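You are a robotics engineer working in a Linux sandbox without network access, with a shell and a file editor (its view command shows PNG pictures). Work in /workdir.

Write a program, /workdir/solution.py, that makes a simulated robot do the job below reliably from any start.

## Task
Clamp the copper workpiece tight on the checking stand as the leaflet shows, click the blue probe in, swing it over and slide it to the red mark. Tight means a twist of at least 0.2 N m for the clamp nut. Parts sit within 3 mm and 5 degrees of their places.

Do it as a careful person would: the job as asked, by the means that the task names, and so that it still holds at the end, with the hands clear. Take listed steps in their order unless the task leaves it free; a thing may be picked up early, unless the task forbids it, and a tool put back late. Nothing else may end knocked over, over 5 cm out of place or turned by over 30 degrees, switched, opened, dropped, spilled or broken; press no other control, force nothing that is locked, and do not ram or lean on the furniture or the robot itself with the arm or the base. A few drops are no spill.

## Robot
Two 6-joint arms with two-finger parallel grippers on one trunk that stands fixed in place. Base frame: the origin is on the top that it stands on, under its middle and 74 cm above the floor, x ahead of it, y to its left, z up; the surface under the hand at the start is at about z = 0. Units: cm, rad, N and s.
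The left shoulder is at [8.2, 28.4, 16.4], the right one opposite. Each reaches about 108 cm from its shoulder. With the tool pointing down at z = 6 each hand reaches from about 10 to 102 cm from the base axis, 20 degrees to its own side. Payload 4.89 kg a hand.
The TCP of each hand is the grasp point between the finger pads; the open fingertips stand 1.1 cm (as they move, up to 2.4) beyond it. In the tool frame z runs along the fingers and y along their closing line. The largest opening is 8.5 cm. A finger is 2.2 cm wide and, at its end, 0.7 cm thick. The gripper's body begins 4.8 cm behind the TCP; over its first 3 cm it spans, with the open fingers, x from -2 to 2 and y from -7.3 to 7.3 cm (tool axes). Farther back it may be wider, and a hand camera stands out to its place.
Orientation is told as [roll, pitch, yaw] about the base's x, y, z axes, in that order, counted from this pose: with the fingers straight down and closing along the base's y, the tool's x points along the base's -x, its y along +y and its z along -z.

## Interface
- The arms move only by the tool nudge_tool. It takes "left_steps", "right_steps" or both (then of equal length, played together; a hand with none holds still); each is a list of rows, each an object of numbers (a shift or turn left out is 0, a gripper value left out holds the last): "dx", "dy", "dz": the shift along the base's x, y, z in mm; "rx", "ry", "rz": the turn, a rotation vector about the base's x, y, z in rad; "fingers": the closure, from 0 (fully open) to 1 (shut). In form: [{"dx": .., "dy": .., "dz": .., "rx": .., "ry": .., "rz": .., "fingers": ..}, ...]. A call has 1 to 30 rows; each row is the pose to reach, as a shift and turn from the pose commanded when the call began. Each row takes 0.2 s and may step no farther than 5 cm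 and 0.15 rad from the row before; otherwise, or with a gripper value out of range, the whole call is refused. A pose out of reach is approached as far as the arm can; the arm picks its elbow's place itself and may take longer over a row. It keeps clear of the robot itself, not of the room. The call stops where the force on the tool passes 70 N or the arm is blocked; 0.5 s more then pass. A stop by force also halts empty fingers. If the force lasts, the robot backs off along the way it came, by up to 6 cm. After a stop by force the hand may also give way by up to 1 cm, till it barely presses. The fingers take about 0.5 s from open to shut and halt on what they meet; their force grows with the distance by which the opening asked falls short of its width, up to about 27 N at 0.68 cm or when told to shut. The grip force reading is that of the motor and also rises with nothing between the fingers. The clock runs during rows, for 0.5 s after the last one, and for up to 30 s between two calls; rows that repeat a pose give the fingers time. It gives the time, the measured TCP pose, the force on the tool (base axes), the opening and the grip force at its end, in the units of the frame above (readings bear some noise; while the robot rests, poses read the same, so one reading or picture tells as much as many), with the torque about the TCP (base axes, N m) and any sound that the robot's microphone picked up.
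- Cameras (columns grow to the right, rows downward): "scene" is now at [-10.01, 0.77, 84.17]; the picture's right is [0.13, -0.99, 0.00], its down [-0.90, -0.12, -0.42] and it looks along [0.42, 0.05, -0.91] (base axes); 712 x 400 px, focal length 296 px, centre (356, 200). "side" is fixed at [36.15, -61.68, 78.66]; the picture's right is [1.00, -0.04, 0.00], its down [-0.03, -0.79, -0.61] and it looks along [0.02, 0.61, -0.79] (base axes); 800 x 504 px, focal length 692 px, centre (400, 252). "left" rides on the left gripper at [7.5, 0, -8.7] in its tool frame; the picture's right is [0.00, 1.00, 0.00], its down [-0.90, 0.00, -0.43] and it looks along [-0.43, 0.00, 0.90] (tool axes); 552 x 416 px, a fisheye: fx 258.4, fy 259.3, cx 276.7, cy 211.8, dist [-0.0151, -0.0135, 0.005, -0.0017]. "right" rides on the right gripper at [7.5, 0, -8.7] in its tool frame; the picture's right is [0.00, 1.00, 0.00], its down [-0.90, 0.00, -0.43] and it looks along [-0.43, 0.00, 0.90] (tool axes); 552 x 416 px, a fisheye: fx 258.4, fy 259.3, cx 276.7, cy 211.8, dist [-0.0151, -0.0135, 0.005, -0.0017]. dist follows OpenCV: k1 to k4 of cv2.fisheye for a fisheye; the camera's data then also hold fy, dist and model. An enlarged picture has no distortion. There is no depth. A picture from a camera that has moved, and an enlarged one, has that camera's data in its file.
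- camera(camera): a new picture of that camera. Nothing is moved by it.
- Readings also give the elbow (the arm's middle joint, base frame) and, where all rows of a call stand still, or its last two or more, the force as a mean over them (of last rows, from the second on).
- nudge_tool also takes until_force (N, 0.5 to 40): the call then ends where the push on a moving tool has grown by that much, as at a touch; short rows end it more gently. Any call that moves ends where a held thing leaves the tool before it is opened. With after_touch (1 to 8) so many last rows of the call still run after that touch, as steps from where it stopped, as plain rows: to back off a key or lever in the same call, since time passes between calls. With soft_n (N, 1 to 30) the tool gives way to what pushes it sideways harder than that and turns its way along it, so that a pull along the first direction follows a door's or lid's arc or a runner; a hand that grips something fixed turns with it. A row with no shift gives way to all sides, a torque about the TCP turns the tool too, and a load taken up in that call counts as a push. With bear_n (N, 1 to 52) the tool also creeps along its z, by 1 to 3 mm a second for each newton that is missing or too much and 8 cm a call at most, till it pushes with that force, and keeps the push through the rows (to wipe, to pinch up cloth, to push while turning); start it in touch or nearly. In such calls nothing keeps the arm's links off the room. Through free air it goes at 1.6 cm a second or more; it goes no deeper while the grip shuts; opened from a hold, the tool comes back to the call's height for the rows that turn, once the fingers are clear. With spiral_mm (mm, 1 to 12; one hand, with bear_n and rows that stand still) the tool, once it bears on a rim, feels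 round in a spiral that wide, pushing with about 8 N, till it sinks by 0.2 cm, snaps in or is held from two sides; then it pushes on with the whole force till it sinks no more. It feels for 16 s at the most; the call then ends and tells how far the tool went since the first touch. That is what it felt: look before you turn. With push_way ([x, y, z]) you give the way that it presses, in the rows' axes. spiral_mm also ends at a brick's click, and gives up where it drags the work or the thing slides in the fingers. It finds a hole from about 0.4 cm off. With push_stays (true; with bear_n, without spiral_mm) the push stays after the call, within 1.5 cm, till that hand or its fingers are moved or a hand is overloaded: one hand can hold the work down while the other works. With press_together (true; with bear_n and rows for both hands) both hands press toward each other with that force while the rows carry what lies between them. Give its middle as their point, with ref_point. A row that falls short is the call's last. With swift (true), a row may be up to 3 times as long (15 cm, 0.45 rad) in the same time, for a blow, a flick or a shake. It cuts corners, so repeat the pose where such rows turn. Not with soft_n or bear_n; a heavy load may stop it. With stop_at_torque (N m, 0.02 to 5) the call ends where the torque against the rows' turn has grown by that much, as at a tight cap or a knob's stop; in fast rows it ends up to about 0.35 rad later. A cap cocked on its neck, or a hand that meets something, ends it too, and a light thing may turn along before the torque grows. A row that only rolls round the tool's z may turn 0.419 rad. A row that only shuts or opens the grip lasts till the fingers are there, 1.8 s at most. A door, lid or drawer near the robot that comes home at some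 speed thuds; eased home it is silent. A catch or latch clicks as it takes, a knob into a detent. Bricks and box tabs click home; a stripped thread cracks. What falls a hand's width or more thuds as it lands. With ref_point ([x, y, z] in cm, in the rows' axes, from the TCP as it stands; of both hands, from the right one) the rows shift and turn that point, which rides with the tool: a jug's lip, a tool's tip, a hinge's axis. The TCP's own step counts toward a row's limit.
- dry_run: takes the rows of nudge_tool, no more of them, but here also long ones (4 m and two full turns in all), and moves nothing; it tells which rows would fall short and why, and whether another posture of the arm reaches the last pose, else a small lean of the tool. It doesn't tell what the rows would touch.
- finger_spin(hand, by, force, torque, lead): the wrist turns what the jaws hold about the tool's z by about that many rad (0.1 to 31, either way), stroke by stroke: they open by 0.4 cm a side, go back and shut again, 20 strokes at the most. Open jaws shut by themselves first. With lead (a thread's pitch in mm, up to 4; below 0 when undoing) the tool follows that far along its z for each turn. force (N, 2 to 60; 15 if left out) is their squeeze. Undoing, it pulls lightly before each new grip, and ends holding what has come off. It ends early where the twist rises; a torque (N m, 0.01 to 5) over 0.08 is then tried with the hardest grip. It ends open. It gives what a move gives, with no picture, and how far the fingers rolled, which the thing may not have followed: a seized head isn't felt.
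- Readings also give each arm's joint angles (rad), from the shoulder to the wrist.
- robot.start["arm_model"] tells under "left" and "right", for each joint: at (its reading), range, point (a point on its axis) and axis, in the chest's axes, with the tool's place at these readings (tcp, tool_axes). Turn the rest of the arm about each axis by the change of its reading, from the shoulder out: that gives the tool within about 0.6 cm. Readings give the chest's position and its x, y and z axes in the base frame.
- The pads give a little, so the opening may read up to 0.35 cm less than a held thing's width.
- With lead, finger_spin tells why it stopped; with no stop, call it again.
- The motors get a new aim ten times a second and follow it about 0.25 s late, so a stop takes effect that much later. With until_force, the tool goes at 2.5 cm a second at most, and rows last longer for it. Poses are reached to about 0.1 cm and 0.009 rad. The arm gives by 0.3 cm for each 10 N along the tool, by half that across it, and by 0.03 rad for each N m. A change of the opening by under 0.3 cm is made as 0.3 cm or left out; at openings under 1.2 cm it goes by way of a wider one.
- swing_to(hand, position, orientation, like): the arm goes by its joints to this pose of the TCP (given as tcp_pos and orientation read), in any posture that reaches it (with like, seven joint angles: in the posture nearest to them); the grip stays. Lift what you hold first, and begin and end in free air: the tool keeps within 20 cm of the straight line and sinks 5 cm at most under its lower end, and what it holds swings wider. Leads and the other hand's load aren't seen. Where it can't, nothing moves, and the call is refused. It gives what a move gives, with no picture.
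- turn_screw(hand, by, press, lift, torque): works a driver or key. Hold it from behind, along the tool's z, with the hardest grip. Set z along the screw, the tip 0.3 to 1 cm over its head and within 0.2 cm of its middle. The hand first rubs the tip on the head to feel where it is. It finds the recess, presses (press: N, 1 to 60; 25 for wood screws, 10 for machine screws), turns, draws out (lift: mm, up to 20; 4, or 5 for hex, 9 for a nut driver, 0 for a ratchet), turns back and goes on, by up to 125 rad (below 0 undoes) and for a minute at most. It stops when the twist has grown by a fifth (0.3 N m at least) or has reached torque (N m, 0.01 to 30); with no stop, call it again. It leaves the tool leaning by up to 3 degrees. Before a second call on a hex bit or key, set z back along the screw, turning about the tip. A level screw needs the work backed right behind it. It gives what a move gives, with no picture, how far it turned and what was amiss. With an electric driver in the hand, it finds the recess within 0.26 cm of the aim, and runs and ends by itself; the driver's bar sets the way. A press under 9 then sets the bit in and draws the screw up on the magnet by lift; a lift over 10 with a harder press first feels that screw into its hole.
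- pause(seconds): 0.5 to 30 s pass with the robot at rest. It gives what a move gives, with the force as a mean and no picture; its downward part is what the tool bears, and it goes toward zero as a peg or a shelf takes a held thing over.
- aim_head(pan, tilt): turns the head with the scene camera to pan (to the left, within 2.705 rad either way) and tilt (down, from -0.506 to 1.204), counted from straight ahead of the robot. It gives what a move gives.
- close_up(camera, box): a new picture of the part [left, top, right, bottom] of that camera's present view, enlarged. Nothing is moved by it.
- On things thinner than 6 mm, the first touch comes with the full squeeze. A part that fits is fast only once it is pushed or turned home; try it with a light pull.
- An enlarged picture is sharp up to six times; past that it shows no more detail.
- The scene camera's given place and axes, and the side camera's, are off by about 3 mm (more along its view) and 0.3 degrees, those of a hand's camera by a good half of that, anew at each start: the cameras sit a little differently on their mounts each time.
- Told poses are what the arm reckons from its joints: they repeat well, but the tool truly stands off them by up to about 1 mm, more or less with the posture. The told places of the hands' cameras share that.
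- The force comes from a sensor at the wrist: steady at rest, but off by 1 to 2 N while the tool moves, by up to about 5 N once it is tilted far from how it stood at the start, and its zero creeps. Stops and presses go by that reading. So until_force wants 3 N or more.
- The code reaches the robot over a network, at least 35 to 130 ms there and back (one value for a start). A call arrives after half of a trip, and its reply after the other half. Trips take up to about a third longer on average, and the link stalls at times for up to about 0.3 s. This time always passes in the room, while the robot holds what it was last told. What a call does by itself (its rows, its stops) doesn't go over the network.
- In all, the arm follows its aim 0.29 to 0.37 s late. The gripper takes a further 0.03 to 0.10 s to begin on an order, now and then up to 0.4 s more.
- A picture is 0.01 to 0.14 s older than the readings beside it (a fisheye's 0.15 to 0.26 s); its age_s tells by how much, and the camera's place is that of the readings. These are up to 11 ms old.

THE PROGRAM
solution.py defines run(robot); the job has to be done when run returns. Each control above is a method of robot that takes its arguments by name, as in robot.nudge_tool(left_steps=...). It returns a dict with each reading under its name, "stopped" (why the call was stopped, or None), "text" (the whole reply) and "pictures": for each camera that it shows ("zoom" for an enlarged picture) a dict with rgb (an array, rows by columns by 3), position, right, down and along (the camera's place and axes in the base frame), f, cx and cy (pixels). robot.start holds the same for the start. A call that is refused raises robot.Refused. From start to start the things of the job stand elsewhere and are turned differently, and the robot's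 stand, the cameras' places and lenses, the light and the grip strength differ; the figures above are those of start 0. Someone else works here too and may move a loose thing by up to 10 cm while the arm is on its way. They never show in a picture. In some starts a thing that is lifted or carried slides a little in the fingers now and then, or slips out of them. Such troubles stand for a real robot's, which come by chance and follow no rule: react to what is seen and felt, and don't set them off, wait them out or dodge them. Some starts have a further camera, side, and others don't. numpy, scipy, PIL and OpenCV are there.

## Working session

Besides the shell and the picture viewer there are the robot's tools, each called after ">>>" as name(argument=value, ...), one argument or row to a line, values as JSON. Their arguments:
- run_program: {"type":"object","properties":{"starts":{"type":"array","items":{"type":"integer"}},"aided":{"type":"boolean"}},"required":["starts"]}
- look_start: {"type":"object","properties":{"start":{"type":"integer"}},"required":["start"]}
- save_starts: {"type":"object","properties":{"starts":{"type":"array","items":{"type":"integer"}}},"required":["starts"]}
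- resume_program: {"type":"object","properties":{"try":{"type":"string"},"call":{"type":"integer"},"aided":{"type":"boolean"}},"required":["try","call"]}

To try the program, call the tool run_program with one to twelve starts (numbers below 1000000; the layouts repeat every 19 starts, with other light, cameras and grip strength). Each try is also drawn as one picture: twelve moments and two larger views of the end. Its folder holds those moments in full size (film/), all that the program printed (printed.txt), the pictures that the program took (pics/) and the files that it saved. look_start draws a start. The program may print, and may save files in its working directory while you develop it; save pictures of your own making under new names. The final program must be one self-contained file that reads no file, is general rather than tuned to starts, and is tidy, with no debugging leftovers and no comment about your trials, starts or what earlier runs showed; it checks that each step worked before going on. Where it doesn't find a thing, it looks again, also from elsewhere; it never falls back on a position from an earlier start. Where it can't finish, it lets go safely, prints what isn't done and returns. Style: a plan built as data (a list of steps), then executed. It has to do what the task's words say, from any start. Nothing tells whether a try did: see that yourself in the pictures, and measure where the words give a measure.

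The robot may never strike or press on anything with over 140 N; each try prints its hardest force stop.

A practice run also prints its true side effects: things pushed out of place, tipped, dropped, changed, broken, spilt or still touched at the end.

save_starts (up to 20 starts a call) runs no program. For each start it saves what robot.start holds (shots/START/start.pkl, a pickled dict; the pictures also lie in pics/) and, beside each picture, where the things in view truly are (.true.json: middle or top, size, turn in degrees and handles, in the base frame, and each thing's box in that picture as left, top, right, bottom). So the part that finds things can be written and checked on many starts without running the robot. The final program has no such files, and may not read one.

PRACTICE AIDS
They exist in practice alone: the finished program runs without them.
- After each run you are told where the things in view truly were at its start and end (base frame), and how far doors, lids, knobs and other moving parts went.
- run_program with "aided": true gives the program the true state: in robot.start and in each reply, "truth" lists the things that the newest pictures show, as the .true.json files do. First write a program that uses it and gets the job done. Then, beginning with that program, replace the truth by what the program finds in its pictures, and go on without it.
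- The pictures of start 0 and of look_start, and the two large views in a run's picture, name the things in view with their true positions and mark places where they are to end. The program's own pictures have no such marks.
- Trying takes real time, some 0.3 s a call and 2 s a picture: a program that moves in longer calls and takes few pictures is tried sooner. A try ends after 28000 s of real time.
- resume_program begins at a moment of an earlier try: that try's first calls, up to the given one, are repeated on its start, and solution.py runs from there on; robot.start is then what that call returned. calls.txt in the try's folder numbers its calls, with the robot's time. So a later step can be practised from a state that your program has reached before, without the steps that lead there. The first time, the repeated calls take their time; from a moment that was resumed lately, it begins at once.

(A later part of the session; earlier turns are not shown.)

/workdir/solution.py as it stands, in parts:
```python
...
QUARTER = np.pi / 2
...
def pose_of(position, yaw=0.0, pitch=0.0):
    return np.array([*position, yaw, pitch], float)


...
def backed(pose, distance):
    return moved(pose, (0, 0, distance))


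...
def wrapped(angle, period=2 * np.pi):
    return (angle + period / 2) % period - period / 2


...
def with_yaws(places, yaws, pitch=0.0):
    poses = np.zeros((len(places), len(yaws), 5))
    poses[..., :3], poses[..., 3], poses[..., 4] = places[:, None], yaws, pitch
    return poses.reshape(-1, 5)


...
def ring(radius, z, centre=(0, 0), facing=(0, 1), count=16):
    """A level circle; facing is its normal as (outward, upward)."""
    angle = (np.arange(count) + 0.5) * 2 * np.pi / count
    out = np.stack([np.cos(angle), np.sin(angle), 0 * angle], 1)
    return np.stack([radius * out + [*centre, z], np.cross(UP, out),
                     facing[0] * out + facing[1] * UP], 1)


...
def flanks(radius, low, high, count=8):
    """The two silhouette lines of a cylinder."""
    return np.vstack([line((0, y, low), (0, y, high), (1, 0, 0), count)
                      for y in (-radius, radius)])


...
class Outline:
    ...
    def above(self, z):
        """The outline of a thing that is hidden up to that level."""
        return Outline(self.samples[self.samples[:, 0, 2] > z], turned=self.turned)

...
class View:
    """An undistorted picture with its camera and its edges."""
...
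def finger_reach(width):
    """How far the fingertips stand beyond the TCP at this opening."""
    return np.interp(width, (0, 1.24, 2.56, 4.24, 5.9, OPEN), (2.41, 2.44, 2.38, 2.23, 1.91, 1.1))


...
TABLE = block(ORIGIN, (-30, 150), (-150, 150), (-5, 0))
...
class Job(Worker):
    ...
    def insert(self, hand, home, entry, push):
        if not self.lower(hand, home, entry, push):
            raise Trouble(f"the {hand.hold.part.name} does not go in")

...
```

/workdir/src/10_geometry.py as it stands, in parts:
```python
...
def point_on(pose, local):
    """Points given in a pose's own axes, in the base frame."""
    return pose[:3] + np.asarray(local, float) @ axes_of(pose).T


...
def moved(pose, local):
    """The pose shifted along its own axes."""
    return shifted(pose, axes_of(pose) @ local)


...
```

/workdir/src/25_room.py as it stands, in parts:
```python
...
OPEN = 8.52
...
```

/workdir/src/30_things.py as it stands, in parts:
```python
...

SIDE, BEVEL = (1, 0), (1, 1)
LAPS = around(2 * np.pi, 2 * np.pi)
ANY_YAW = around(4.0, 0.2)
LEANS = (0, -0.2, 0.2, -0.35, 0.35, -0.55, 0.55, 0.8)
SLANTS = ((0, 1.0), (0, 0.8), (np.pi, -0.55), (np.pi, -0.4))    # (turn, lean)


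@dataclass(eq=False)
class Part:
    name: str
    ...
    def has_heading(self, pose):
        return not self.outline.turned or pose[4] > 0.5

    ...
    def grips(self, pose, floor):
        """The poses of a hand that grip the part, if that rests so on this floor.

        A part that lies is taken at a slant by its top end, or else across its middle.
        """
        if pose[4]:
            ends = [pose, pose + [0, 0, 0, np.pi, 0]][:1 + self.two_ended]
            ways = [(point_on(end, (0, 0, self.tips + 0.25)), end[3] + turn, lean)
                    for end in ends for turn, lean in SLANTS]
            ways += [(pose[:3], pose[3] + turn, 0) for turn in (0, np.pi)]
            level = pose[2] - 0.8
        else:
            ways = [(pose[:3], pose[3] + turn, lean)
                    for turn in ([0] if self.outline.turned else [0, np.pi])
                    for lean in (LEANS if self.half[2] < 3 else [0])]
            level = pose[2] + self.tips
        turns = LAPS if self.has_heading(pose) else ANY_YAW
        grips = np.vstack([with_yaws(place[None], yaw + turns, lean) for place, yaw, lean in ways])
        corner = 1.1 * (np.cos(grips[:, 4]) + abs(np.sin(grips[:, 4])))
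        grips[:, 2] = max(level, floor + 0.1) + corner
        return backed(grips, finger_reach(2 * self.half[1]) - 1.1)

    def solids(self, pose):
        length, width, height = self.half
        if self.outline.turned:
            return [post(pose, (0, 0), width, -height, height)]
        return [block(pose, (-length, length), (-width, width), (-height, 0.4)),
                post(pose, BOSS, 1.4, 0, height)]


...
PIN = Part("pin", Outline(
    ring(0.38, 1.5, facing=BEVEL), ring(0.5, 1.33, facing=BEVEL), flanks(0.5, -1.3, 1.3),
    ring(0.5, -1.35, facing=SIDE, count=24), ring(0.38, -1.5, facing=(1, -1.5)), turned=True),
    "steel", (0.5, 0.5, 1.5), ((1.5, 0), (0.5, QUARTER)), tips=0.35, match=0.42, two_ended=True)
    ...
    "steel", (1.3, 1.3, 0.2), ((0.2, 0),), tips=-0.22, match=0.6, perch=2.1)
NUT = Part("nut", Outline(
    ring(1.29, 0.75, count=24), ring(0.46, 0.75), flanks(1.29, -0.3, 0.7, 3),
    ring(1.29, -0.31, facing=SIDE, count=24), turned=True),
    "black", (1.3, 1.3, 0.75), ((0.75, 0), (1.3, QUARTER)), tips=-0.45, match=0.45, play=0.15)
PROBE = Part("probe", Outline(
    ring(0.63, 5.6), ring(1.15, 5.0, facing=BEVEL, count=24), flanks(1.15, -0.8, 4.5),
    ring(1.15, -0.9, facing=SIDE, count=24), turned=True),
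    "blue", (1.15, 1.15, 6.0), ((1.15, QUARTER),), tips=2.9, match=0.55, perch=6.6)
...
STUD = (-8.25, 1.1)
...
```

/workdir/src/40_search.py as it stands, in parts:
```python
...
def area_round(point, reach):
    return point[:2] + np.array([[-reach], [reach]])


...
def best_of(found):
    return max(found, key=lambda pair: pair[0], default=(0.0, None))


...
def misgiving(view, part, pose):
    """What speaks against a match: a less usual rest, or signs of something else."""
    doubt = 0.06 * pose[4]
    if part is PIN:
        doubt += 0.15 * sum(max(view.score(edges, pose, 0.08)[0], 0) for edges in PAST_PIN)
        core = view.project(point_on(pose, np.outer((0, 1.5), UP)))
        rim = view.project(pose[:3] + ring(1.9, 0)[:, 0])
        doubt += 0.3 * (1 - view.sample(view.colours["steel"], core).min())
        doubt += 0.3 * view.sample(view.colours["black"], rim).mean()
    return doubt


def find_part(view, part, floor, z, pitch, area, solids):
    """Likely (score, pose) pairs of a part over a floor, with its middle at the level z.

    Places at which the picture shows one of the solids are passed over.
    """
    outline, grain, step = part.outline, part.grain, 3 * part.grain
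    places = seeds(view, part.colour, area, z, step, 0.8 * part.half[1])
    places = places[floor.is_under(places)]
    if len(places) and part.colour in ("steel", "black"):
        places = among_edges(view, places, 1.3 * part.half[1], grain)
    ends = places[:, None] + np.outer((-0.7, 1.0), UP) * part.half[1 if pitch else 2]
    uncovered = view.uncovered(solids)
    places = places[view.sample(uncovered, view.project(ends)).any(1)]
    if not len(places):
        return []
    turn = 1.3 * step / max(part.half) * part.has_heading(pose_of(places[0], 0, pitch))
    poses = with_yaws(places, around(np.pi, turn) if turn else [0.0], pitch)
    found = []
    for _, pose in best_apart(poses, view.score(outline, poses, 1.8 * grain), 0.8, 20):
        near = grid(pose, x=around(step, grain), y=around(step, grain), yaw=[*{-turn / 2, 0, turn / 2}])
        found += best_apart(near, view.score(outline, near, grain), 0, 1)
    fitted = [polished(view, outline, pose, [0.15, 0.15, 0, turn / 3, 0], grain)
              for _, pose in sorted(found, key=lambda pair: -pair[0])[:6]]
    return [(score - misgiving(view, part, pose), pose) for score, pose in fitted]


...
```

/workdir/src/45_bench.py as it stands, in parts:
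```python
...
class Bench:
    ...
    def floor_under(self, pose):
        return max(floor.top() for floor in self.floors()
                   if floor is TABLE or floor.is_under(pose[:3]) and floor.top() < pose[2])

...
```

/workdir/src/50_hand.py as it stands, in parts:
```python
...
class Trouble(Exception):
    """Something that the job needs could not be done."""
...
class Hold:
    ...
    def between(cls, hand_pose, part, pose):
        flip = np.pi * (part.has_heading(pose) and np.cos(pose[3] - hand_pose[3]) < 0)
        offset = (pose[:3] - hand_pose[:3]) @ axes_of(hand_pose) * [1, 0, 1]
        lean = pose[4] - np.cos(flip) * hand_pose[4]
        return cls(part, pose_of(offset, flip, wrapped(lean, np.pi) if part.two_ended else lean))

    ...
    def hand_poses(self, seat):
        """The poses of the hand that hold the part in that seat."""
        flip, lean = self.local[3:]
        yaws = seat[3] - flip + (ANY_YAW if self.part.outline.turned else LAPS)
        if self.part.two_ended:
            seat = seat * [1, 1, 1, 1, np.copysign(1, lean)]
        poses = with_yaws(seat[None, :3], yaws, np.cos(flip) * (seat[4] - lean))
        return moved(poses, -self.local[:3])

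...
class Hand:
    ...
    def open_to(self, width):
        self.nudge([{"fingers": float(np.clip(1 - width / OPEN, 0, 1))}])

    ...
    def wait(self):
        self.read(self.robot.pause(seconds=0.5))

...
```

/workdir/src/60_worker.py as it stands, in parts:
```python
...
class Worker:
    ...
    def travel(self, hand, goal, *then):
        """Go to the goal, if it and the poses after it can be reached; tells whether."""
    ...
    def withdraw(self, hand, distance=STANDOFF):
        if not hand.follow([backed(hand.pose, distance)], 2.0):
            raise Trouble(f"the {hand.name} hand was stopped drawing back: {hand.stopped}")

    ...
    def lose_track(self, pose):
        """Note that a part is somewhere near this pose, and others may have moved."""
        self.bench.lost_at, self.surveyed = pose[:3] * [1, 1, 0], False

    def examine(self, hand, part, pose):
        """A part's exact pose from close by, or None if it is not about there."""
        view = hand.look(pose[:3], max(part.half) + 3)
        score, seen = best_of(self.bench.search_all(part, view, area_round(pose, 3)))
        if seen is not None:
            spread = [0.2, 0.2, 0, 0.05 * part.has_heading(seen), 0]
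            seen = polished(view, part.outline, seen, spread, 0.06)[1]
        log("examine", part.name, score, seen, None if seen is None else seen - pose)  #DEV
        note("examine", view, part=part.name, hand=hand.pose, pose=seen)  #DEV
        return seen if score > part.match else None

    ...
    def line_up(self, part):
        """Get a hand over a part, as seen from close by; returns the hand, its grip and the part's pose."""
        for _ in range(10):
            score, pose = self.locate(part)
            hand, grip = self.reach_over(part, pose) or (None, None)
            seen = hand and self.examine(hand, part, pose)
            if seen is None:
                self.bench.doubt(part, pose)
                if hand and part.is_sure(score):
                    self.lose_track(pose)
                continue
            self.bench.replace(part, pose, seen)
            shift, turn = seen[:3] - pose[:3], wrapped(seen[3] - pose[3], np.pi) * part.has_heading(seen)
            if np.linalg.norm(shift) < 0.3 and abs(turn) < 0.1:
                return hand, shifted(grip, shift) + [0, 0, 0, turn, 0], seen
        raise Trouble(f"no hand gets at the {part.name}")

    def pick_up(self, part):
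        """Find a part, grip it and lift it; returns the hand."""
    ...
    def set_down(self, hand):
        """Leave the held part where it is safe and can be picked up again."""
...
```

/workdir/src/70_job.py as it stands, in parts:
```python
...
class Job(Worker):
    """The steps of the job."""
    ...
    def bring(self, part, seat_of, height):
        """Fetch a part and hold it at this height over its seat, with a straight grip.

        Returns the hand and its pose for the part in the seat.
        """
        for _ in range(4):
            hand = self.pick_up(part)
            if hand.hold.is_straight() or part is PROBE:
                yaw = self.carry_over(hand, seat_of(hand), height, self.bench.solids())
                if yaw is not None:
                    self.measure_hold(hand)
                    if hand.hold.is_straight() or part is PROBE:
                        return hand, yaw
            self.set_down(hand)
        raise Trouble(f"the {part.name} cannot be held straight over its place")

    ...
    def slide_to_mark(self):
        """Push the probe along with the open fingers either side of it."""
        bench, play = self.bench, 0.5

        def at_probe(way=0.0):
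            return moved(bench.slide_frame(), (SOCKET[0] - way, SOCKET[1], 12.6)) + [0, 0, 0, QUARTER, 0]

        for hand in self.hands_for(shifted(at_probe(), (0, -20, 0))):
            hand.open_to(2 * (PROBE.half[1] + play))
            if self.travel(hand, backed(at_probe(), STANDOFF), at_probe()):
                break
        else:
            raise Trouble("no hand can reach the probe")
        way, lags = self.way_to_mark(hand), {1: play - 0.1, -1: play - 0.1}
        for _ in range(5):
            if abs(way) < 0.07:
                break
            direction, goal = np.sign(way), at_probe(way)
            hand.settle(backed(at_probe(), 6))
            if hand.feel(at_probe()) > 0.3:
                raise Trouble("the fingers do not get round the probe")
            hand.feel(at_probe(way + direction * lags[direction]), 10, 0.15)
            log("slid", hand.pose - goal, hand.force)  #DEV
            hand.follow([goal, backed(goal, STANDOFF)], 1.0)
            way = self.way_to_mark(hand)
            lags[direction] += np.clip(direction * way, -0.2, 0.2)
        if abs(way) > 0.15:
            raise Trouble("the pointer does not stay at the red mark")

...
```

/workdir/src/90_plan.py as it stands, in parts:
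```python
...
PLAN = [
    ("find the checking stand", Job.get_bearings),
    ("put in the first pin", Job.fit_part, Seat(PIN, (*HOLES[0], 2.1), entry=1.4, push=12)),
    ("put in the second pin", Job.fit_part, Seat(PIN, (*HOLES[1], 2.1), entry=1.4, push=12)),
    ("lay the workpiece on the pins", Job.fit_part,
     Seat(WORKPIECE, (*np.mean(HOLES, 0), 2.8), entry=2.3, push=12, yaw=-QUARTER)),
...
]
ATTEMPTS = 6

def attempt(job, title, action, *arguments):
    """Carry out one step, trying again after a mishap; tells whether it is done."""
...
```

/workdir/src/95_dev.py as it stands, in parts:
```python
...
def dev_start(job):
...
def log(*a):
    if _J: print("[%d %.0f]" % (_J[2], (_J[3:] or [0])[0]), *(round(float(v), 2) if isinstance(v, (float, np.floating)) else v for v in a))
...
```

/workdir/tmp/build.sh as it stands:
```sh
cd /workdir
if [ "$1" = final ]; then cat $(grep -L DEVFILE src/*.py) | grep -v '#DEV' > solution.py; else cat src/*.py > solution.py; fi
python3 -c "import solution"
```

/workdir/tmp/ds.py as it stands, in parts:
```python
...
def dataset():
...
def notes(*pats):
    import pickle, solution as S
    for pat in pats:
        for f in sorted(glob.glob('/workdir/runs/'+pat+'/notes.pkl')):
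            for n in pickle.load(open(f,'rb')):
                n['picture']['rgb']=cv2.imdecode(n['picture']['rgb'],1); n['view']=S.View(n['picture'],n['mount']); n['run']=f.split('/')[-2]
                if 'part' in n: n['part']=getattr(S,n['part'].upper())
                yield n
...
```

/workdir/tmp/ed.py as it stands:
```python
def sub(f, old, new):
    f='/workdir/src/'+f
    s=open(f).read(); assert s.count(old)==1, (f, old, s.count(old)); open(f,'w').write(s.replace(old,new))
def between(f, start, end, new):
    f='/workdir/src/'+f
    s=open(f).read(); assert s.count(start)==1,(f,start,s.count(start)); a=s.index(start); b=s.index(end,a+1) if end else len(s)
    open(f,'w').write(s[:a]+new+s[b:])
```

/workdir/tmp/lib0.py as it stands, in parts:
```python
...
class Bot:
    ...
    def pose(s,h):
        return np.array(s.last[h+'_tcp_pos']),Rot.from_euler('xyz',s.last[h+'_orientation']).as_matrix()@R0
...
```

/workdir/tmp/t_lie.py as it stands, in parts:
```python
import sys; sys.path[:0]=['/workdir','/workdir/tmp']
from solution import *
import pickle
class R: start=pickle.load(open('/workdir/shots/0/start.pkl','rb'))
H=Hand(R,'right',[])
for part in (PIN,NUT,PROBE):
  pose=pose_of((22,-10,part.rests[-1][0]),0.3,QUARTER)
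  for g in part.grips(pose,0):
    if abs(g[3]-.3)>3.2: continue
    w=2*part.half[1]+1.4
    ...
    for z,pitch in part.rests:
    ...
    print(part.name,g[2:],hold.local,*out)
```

View /workdir/tmp/m.png

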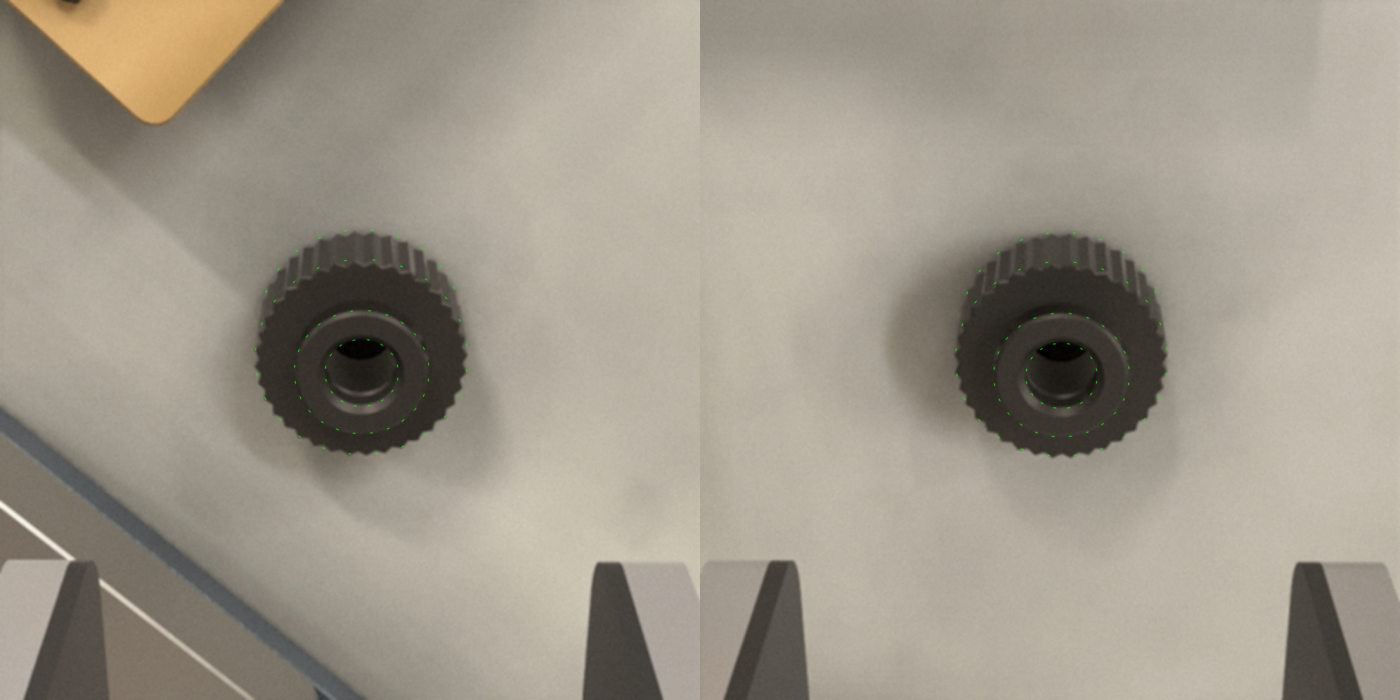

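```bash
cd /workdir; cat > tmp/e1.py <<'E'
import sys; sys.path.insert(0,'tmp')
from ed import *
sub('30_things.py','SIDE, BEVEL = (1, 0), (1, 1)','SIDE, BEVEL, DOWN, FOOT = (1, 0), (1, 1), (0, -1), (1, -1.5)')
sub('30_things.py','SLANTS = ((0, 1.0), (0, 0.8), (np.pi, -0.55), (np.pi, -0.4))    # (turn, lean)','SLANTS = (1.0, 0.8, -0.55, -0.4)')
sub('30_things.py','ring(0.38, -1.5, facing=(1, -1.5))','ring(0.38, -1.5, facing=FOOT)')
sub('30_things.py','return not self.outline.turned or pose[4] > 0.5','return not self.outline.turned or lies(pose[4])')
sub('30_things.py','''@dataclass(eq=False)
class Part:''','''def lies(pitch):
    return abs(np.sin(pitch)) > 0.5


@dataclass(eq=False)
class Part:''')
between('30_things.py','        A part that lies is taken','    def solids','''        A part that is not upright is taken at a slant, so that the hand can tip it
        a quarter turn and set it down again; or else straight from above.
        """
        turns = [0, np.pi] if self.has_heading(pose) else [0]
        if pose[4]:
            one_way = lies(pose[4]) and not self.two_ended
            ways = [(turn, lean) for turn in turns for lean in (0, *SLANTS)
                    if not (one_way and lean * np.cos(turn) < 0)]
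            aside = max(self.tips + 0.25, 1.7 - self.half[2]) if lies(pose[4]) else 0.4
            level = floor + 0.1
        else:
            ways = [(turn, lean) for turn in turns for lean in (LEANS if self.half[2] < 3 else [0])]
            aside, level = 0, max(pose[2] + self.tips, floor + 0.1)
        yaws = pose[3] + (LAPS if self.has_heading(pose) else ANY_YAW)
        grips = np.vstack([with_yaws(pose[None, :3], yaws + turn, lean) for turn, lean in ways])
        yaws, leans = grips[:, 3:].T
        grips[:, :2] += aside * (np.sign(leans) * [np.cos(yaws), np.sin(yaws)]).T
        grips[:, 2] = level + 1.1 * (np.cos(leans) + abs(np.sin(leans)))
        return backed(grips, finger_reach(2 * self.half[1]) - 1.1)

''')
between('30_things.py','NUT = Part(','PROBE = Part','''NUT = Part("nut", Outline(
    ring(1.29, 0.75, count=24), ring(1.29, 0.75, facing=SIDE), ring(0.46, 0.75), flanks(1.29, -0.3, 0.7, 3),
    ring(1.29, -0.31, facing=SIDE, count=24), ring(1.29, -0.31, facing=DOWN),
    ring(0.8, -0.75, facing=FOOT, count=24), ring(0.46, -0.75, facing=DOWN), turned=True),
    "black", (1.3, 1.3, 0.75), ((0.75, 0), (1.3, QUARTER), (0.75, np.pi)),
    tips=-0.45, match=0.45, play=0.15)
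''')
sub('40_search.py','doubt = 0.06 * pose[4]','doubt = 0.09 * lies(pose[4])')
sub('40_search.py','part.half[1 if pitch else 2]','part.half[1 if lies(pitch) else 2]')
sub('50_hand.py','''        return cls(part, pose_of(offset, flip, wrapped(lean, np.pi) if part.two_ended else lean))''',
'''        return cls(part, pose_of(offset, flip, wrapped(lean, np.pi * (2 - part.two_ended))))''')
sub('50_hand.py','''        if self.part.two_ended:
            seat = seat * [1, 1, 1, 1, np.copysign(1, lean)]
''','''        if self.part.outline.turned:
            seat = seat * [1, 1, 1, 1, np.copysign(1, lean)]
''')
E
python tmp/e1.py; sh tmp/build.sh
cat > tmp/t1.py <<'E'
import sys; sys.path[:0]=['.','tmp']
from ds import *
from solution import *
for n in notes('028*','029*','03*'):
    if n.get('part') is NUT and n['kind'] in ('examine','round') and n.get('pose',1) is not None:
        v=n['view']; t=[t for t in n.get('truth',[]) if t['name']=='clamp nut']
        c=n['pose'] if 'pose' in n else np.array(t[0]['centre'])
        r=[best_of(find_part(v,NUT,TABLE,z,p,area_round(c,3),[]))[0] for z,p in NUT.rests]
        print(n['run'],n['call'],n['kind'],t and t[0]['tilt'],np.round(r,2))
for d in dataset():
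    t=[t for t in d['truth'] if t['name']=='clamp nut'][0]; c=np.array(t['centre'])
    r=[best_of(sum((find_part(View(p),NUT,TABLE,z,pi,area_round(c,3),[]) for p in d['tiles']),[]))[0] for z,pi in NUT.rests]
    h=[best_of(sum((find_part(View(p),NUT,TABLE,z,pi,area_round(c,3),[]) for p in d['parts']['left']+d['parts']['right']),[]))[0] for z,pi in NUT.rests]
    print(d['n'],np.round(r,2),np.round(h,2))
E
time python tmp/t1.py
```

```text
029_start2 210 examine [] [0.85 0.26 0.46]
029_start3 219 examine [] [0.9  0.22 0.46]
030_start42 1669 examine 0 [0.97 0.21 0.44]
036_start42 218 examine 0 [0.95 0.26 0.42]
036_start44 245 examine 0 [0.8  0.3  0.46]
036_start44 282 round 180 [0.67 0.33 0.74]
036_start44 288 examine 180 [0.75 0.34 0.75]
036_start44 320 round 180 [0.71 0.24 0.77]
036_start44 326 examine 180 [0.75 0.25 0.78]
036_start44 362 round 0 [0.82 0.23 0.57]
036_start44 368 examine 0 [0.81 0.24 0.46]
19 [0.91 0.28 0.47] [0.95 0.29 0.43]
25 [0.81 0.28 0.45] [0.98 0.27 0.47]
20 [0.88 0.33 0.46] [0.83 0.28 0.42]
21 [0.96 0.38 0.53] [0. 0. 0.]
23 [0.96 0.28 0.48] [0.92 0.85 0.41]
26 [0.49 0.29 0.28] [0. 0. 0.]
27 [0.85 0.33 0.46] [0.88 0.78 0.49]
28 [0.67 0.28 0.45] [0.84 0.28 0.42]
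29 [0.73 0.3  0.38] [0.82 0.31 0.38]
30 [0.79 0.3  0.42] [0.75 0.33 0.38]
32 [0.97 0.27 0.5 ] [0. 0. 0.]
34 [0.68 0.64 0.31] [0.79 0.33 0.37]
35 [0.91 0.29 0.51] [0.96 0.23 0.42]
37 [0.96 0.3  0.51] [0.94 0.2  0.41]
real	2m15.092s
user	2m14.092s
sys	0m0.687s
```

```bash
cd /workdir; cat > tmp/e1.py <<'E'
import sys; sys.path.insert(0,'tmp')
from ed import *
sub('30_things.py','yaws = pose[3] + (LAPS if self.has_heading(pose) else ANY_YAW)','yaws = pose[3] + LAPS if self.has_heading(pose) else ANY_YAW')
between('40_search.py','    """What speaks against a match','    if part is PIN','''    """What speaks against a match: a less usual rest, or signs of something else.

    A part upside down is given credit, as the edges that show this are faint.
    """
    doubt = np.interp(pose[4], (0, QUARTER, np.pi), (0, 0.09, -0.12))
''')
between('60_worker.py','            shift, turn = seen[:3]','        raise Trouble(f"no hand gets','''            grips = part.grips(seen, self.bench.floor_under(seen))
            changes = np.linalg.norm((grips - grip) * [1, 1, 1, 3, 3], axis=1)
            if seen[4] == pose[4] and changes.min() < 0.4:
                return hand, grips[changes.argmin()], seen
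''')
sub('70_job.py','''        for _ in range(4):
            hand = self.pick_up(part)''','''        for _ in range(6):
            hand = self.pick_up(part)''')
sub('90_plan.py','ATTEMPTS = 6','ATTEMPTS = 8')
sub('70_job.py','{1: play - 0.1, -1: play - 0.1}','{1: play + 0.06, -1: play + 0.06}')
sub('70_job.py','if abs(way) < 0.07:','if abs(way) < 0.1:')
sub('70_job.py','if abs(way) > 0.15:','if abs(way) > 0.18:')
sub('70_job.py','np.clip(direction * way, -0.2, 0.2)','np.clip(0.5 * direction * way, -0.1, 0.1)')
sub('95_dev.py','''_N = []''','''def truth(part):
    return [(t["centre"], t["yaw"], t["tilt"]) for t in _T if part.name in t["name"] and "leaflet" not in t["name"] and "slide" not in t["name"]]
_N = []''')
sub('60_worker.py','None if seen is None else seen - pose)  #DEV','None if seen is None else seen - pose, truth(part))  #DEV')
E
python tmp/e1.py; sh tmp/build.sh; python tmp/t_lie.py | cut -c1-250
cat > tmp/x_drop.py <<'E'


def drop_test(robot, part, seat, drops):
    job = Job(robot); dev_start(job)
    attempt(job, *PLAN[0])
    def fetch(job, height, lean, spot):
        hand, yaw = job.bring(part, seat, 7)
        goal = pose_of((*point_on(job.bench.stand, spot)[:2], height), 0, lean)
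        if not job.travel(hand, goal): log("cannot get to the drop")
        hand.open_to(OPEN); hand.hold = None
        hand.wait(); hand.wait()
        job.withdraw(hand)
        job.lose_track(hand.pose)
        log("=========== DROPPED")
    for d in drops:
        if not attempt(job, "fetch", fetch, *d): return
    attempt(job, "last", lambda job: job.set_down(job.bring(part, seat, 7)[0]))
E
cat tmp/x_drop.py > tmp/x1.py; cat >> tmp/x1.py <<'E'
def run(robot):
    drop_test(robot, NUT, lambda hand: moved(hand.stand, (*STUD, 5.0)), [(7, 1.2, (-20, 0, 0)), (9, 1.0, (-20, 0, 0)), (12, 1.3, (-20, 0, 0)), (8, 0.7, (-20, 0, 0))])
E
sh tmp/exp.sh tmp/x1.py
```

```text
pin [2.53 0.3  0.  ] [ 0.    0.   -2.03  0.   -1.57] 0.3969208211143695 (np.float64(-4.45), 0, np.float64(1.57), array([1.8, 0. ])) (np.float64(0.7), 41, np.float64(0.0), array([ 0.8 , -1.57]))
pin [2.34 0.3  1.  ] [ 0.62 -0.   -2.44  0.    0.57] 0.50203737053294 (np.float64(1.31), 41, np.float64(-0.57), array([1.8, 0. ])) (np.float64(0.8), 41, np.float64(1.0), array([0.8 , 1.57]))
pin [2.59 0.3  0.8 ] [ 0.41 -0.   -2.57  0.    0.77] 0.5279021833460877 (np.float64(1.27), 41, np.float64(-0.77), array([1.8, 0. ])) (np.float64(0.83), 41, np.float64(0.8), array([0.8 , 1.57]))
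pin [ 2.75  0.3  -0.55] [-0.07 -0.   -2.6   0.   -1.02] 0.5266825968538105 (np.float64(1.29), 41, np.float64(1.02), array([1.8, 0. ])) (np.float64(0.83), 41, np.float64(-0.55), array([ 0.8 , -1.57]))
pin [ 2.77  0.3  -0.4 ] [ 0.15 -0.   -2.53  0.   -1.17] 0.5080415256935313 (np.float64(1.32), 32, np.float64(1.17), array([1.8, 0. ])) (np.float64(0.81), 41, np.float64(-0.4), array([ 0.8 , -1.57]))
pin [ 2.53 -2.84  0.  ] [ 0.    0.   -2.03  3.14 -1.57] 0.3969208211143695 (np.float64(-4.45), 0, np.float64(-1.57), array([1.8, 0. ])) (np.float64(0.7), 41, np.float64(-0.0), array([ 0.8 , -1.57]))
pin [2.53 3.44 0.  ] [ 0.    0.   -2.03  3.14 -1.57] 0.3969208211143695 (np.float64(-4.45), 0, np.float64(-1.57), array([1.8, 0. ])) (np.float64(0.7), 41, np.float64(-0.0), array([ 0.8 , -1.57]))
pin [ 2.34 -2.84  1.  ] [ 0.62 -0.   -2.44  3.14 -0.57] 0.50203737053294 (np.float64(1.31), 41, np.float64(-0.57), array([1.8, 0. ])) (np.float64(0.8), 41, np.float64(1.0), array([ 0.8 , -1.57]))
pin [2.34 3.44 1.  ] [ 0.62  0.   -2.44  3.14 -0.57] 0.50203737053294 (np.float64(1.31), 41, np.float64(-0.57), array([1.8, 0. ])) (np.float64(0.8), 41, np.float64(1.0), array([ 0.8 , -1.57]))
pin [ 2.59 -2.84  0.8 ] [ 0.41 -0.   -2.57  3.14 -0.77] 0.5279021833460877 (np.float64(1.27), 41, np.float64(-0.77), array([1.8, 0. ])) (np.float64(0.83), 41, np.float64(0.8), array([ 0.8 , -1.57]))
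pin [2.59 3.44 0.8 ] [ 0.41  0.   -2.57  3.14 -0.77] 0.5279021833460877 (np.float64(1.27), 41, np.float64(-0.77), array([1.8, 0. ])) (np.float64(0.83), 41, np.float64(0.8), array([ 0.8 , -1.57]))
pin [ 2.75 -2.84 -0.55] [-0.07 -0.   -2.6   3.14  1.02] 0.5266825968538105 (np.float64(1.29), 41, np.float64(1.02), array([1.8, 0. ])) (np.float64(0.83), 41, np.float64(-0.55), array([0.8 , 1.57]))
pin [ 2.75  3.44 -0.55] [-0.07 -0.   -2.6   3.14  1.02] 0.5266825968538105 (np.float64(1.29), 41, np.float64(1.02), array([1.8, 0. ])) (np.float64(0.83), 41, np.float64(-0.55), array([0.8 , 1.57]))
pin [ 2.77 -2.84 -0.4 ] [ 0.15 -0.   -2.53  3.14  1.17] 0.5080415256935313 (np.float64(1.32), 36, np.float64(1.17), array([1.8, 0. ])) (np.float64(0.81), 41, np.float64(-0.4), array([0.8 , 1.57]))
pin [ 2.77  3.44 -0.4 ] [ 0.15 -0.   -2.53  3.14  1.17] 0.5080415256935313 (np.float64(1.32), 36, np.float64(1.17), array([1.8, 0. ])) (np.float64(0.81), 41, np.float64(-0.4), array([0.8 , 1.57]))
nut [2.48 0.3  0.  ] [ 0.    0.   -1.73  0.    1.57] 0.47500000000000003 (np.float64(-5.2), 0, np.float64(-1.57), array([1.05, 0.  ])) (np.float64(1.33), 41, np.float64(0.0), array([1.6 , 1.57])) (np.float64(-5.2), 0, np.float64(1.57), array([1.05, 3
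nut [2.31 0.3  1.  ] [ 0.22 -0.   -2.55  0.    0.57] 0.544223730925137 (np.float64(0.97), 41, np.float64(-0.57), array([1.05, 0.  ])) (np.float64(1.39), 41, np.float64(1.0), array([1.6 , 1.57])) (np.float64(-3.53), 0, np.float64(2.57), array([1.05, 3
nut [2.54 0.3  0.8 ] [-0.01  0.   -2.59  0.    0.77] 0.5823004711360236 (np.float64(0.93), 41, np.float64(-0.77), array([1.05, 0.  ])) (np.float64(1.43), 41, np.float64(0.8), array([1.6 , 1.57])) (np.float64(-5.1), 0, np.float64(2.37), array([1.05, 3
nut [ 2.48 -2.84  0.  ] [ 0.    0.   -1.73  3.14  1.57] 0.47500000000000003 (np.float64(-5.2), 0, np.float64(1.57), array([1.05, 0.  ])) (np.float64(1.33), 41, np.float64(-0.0), array([1.6 , 1.57])) (np.float64(-5.2), 0, np.float64(-1.57), array([1.0
nut [2.48 3.44 0.  ] [ 0.    0.   -1.73  3.14  1.57] 0.47500000000000003 (np.float64(-5.2), 0, np.float64(1.57), array([1.05, 0.  ])) (np.float64(1.33), 41, np.float64(-0.0), array([1.6 , 1.57])) (np.float64(-5.2), 0, np.float64(-1.57), array([1.05, 
nut [ 2.7  -2.84 -0.55] [ 0.36  0.   -2.51  3.14  1.02] 0.5932470115160813 (np.float64(0.93), 41, np.float64(1.02), array([1.05, 0.  ])) (np.float64(1.44), 41, np.float64(-0.55), array([1.6 , 1.57])) (np.float64(-3.86), 0, np.float64(-2.12), array([1
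nut [ 2.7   3.44 -0.55] [ 0.36  0.   -2.51  3.14  1.02] 0.5932470115160813 (np.float64(0.93), 41, np.float64(1.02), array([1.05, 0.  ])) (np.float64(1.44), 41, np.float64(-0.55), array([1.6 , 1.57])) (np.float64(-3.86), 0, np.float64(-2.12), array([1
nut [ 2.72 -2.84 -0.4 ] [ 0.57  0.   -2.38  3.14  1.17] 0.5799572118088601 (np.float64(0.95), 36, np.float64(1.17), array([1.05, 0.  ])) (np.float64(1.43), 41, np.float64(-0.4), array([1.6 , 1.57])) (np.float64(-4.87), 0, np.float64(-1.97), array([1.
nut [ 2.72  3.44 -0.4 ] [ 0.57  0.   -2.38  3.14  1.17] 0.5799572118088601 (np.float64(0.95), 36, np.float64(1.17), array([1.05, 0.  ])) (np.float64(1.43), 41, np.float64(-0.4), array([1.6 , 1.57])) (np.float64(-4.87), 0, np.float64(-1.97), array([1.
probe [2.49 0.3  0.  ] [ 0.    0.   -1.34  0.    1.57] 0.4636038961038959 (np.float64(0.76), 41, np.float64(0.0), array([1.45, 1.57]))
probe [2.32 0.3  1.  ] [-1.31  0.   -4.2   0.    0.57] 0.5380663897121591 (np.float64(0.84), 41, np.float64(1.0), array([1.45, 1.57]))
probe [2.56 0.3  0.8 ] [-1.83  0.   -3.9   0.    0.77] 0.574360729091191 (np.float64(0.87), 41, np.float64(0.8), array([1.45, 1.57]))
probe [ 2.49 -2.84  0.  ] [ 0.    0.   -1.34  3.14  1.57] 0.4636038961038959 (np.float64(0.76), 41, np.float64(-0.0), array([1.45, 1.57]))
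probe [2.49 3.44 0.  ] [ 0.    0.   -1.34  3.14  1.57] 0.4636038961038959 (np.float64(0.76), 41, np.float64(-0.0), array([1.45, 1.57]))
probe [ 2.71 -2.84 -0.55] [ 2.44 -0.   -3.33  3.14  1.02] 0.5835315534887142 (np.float64(0.88), 41, np.float64(-0.55), array([1.45, 1.57]))
probe [ 2.71  3.44 -0.55] [ 2.44 -0.   -3.33  3.14  1.02] 0.5835315534887142 (np.float64(0.88), 41, np.float64(-0.55), array([1.45, 1.57]))
probe [ 2.73 -2.84 -0.4 ] [ 2.75 -0.   -2.88  3.14  1.17] 0.5694607050265539 (np.float64(0.87), 41, np.float64(-0.4), array([1.45, 1.57]))
probe [ 2.73  3.44 -0.4 ] [ 2.75 -0.   -2.88  3.14  1.17] 0.5694607050265539 (np.float64(0.87), 41, np.float64(-0.4), array([1.45, 1.57]))
```

>>> run_program(
  starts=[40],
  aided=true,
)

```text
start 40: the program ran to its end; ended at 918 s after 902 calls; force stops 0; side effects: none; picture: runs/037_start40/film.png
truly, at the start (base frame, cm): locating pin middle [20.2, -3.2, 1.5], turned 68.0 degrees; locating pin middle [29.3, -16.7, 1.5], turned 95.0 degrees; copper test workpiece middle [18.5, 14.2, 0.8], turned -24.0 degrees; clamp washer middle [44.5, 10.5, 2.1], turned -90.0 degrees; clamp nut middle [48.1, 20.5, 0.8], turned -152.0 degrees; gauging probe middle [27.0, -23.0, 6.6], turned -90.0 degrees; probe leaflet middle [57.9, -11.9, 13.3], turned -88.0 degrees; swing arm middle [42.3, -15.3, 8.0], turned to 80.0 degrees (shut 0.0, open 80.0); probe slide middle [40.9, -16.8, 7.9], slid to 0.0 (shut 0.0, open 4.2); notebook middle [60.0, 35.0, 0.7], turned -84.0 degrees
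truly, at the end (base frame, cm): locating pin middle [21.0, -2.1, 0.5], turned 171.0 degrees; locating pin middle [29.3, -16.7, 1.5], turned 95.0 degrees; copper test workpiece middle [18.5, 14.2, 0.8], turned -24.0 degrees; clamp washer middle [44.5, 10.5, 2.1], turned -90.0 degrees; clamp nut middle [19.9, -4.1, 1.3], turned 122.0 degrees; gauging probe middle [27.0, -23.0, 6.6], turned -90.0 degrees; probe slide middle [40.9, -16.8, 7.9], slid to 0.0 (shut 0.0, open 4.2); swing arm middle [42.3, -15.3, 8.0], turned to 80.0 degrees (shut 0.0, open 80.0); probe leaflet middle [57.9, -11.9, 13.3], turned -88.0 degrees; notebook middle [60.0, 35.0, 0.7], turned -84.0 degrees; scrap tray middle [36.0, -45.8, 1.5], turned -90.0 degrees
truly, parts that move: swing arm turns from 0 (shut) to 80 (open) degrees: 80 at the start, 80 to 80 on the way, 80 at the end; probe slide slides from 0 (shut) to 42 (open) mm: 0 at the start, 0 to 0 on the way, 0 at the end
 to fetch: the right hand was stopped on its way: stopped in row 9 (right hand): the held thing left the tool; the commanded pose is now the measured one.
[527 791] survey workpiece [(0.73, [18.4, 14.4, 0.8, -0.4, 0.0])] probe [(0.9, [27.1, -23.0, 6.6, 0.0, 0.0])] nut [(0.92, [18.9, -4.5, 0.8, 0.0, 0.0])] washer [(0.92, [44.4, 10.7, 2.1, 0.0, 0.0])] pin [(0.63, [29.3, -16.6, 1.5, 0.0, 0.0])]
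[533 828] approach right [24.32 -6.89 22.    0.    0.  ] room 13.17 cost 0.06 try 0
[535 828] look round [19.07 -6.89  0.  ] [(0.92, [18.9, -4.5, 0.8, 0.0, 0.0])]
[539 834] approach right [18.87 -4.5   2.68  0.    0.  ] room 0.68 cost 0.76 try 0
[541 835] examine nut 0.93 [19.   -4.52  0.75  0.    3.14] [ 0.13 -0.02  0.    0.    3.14] [([19.1, -4.6, 0.8], -176.0, 180)]
[544 840] approach right [20.29 -4.25  2.54  0.2   0.8 ] room 0.58 cost 0.9 try 0
[546 841] examine nut 0.86 [18.91 -4.57  0.75  0.    3.14] [-0.09 -0.05  0.    0.    0.  ] [([19.1, -4.6, 0.8], -176.0, 180)]
[554 855] gripped [20.17 -4.32  2.53  0.2   0.8 ] [-0.03 -0.02 -0.01  0.   -0.  ] 2.61 [-1.3 -0.1  0.5] [0.0, 24.9]
[557 858] hold nut [ 0.38  0.   -2.16  0.    2.34] firm 0.77 [ 0.01  0.04 -0.02  0.   -0.  ] slid 0.51 [-0.14  0.02  0.1   0.    0.49] 2.61
[557 858] no approach right [20.97 -3.16 -0.75 -2.43 -2.34] tries 0 room -4.39
[557 858] no approach right [20.97 -9.16 -0.75 -2.43 -2.34] tries 0 room -4.39
[557 858] no approach right [16.97  0.84 -0.75 -2.43 -2.34] tries 0 room -4.39
[557 858] no approach right [ 16.97 -13.16  -0.75  -2.43  -2.34] tries 0 room -4.39
[566 866] approach right [18.48 -4.98  2.89  0.57 -0.77] room 0.89 cost 0.47 try 2
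[568 867] hold nut [ 0.39  0.   -2.18  0.    2.34] firm 0.52 [ 0.13  0.05 -0.02  0.   -0.  ] slid 0.69 [ 0.32  0.05 -0.29  0.    0.05] 2.61
[574 874] touch [-0.03 -0.01 -0.03 -0.   -0.  ] [-0.4  0.6  0.1] True
[575 876] press [-0.02  0.02 -0.02 -0.    0.  ] [0.  0.8 3.6] False
[576 877] set down [19.98 -3.99  1.28  0.57  1.58] [ 1.3  1.5 -0.2]
Setback while trying to fetch: the right hand was stopped drawing back: None.
[682 884] no approach right [37.3 -8.3 22.  -2.4  0. ] tries 25 room 13.58
Setback while trying to fetch: the right arm cannot get out of the way.
[789 896] no approach right [37.3 -8.3 22.  -2.4  0. ] tries 25 room 13.58
Setback while trying to fetch: the right arm cannot get out of the way.
[896 907] no approach right [37.3 -8.3 22.  -2.4  0. ] tries 25 room 13.58
Setback while trying to fetch: the right arm cannot get out of the way.
```

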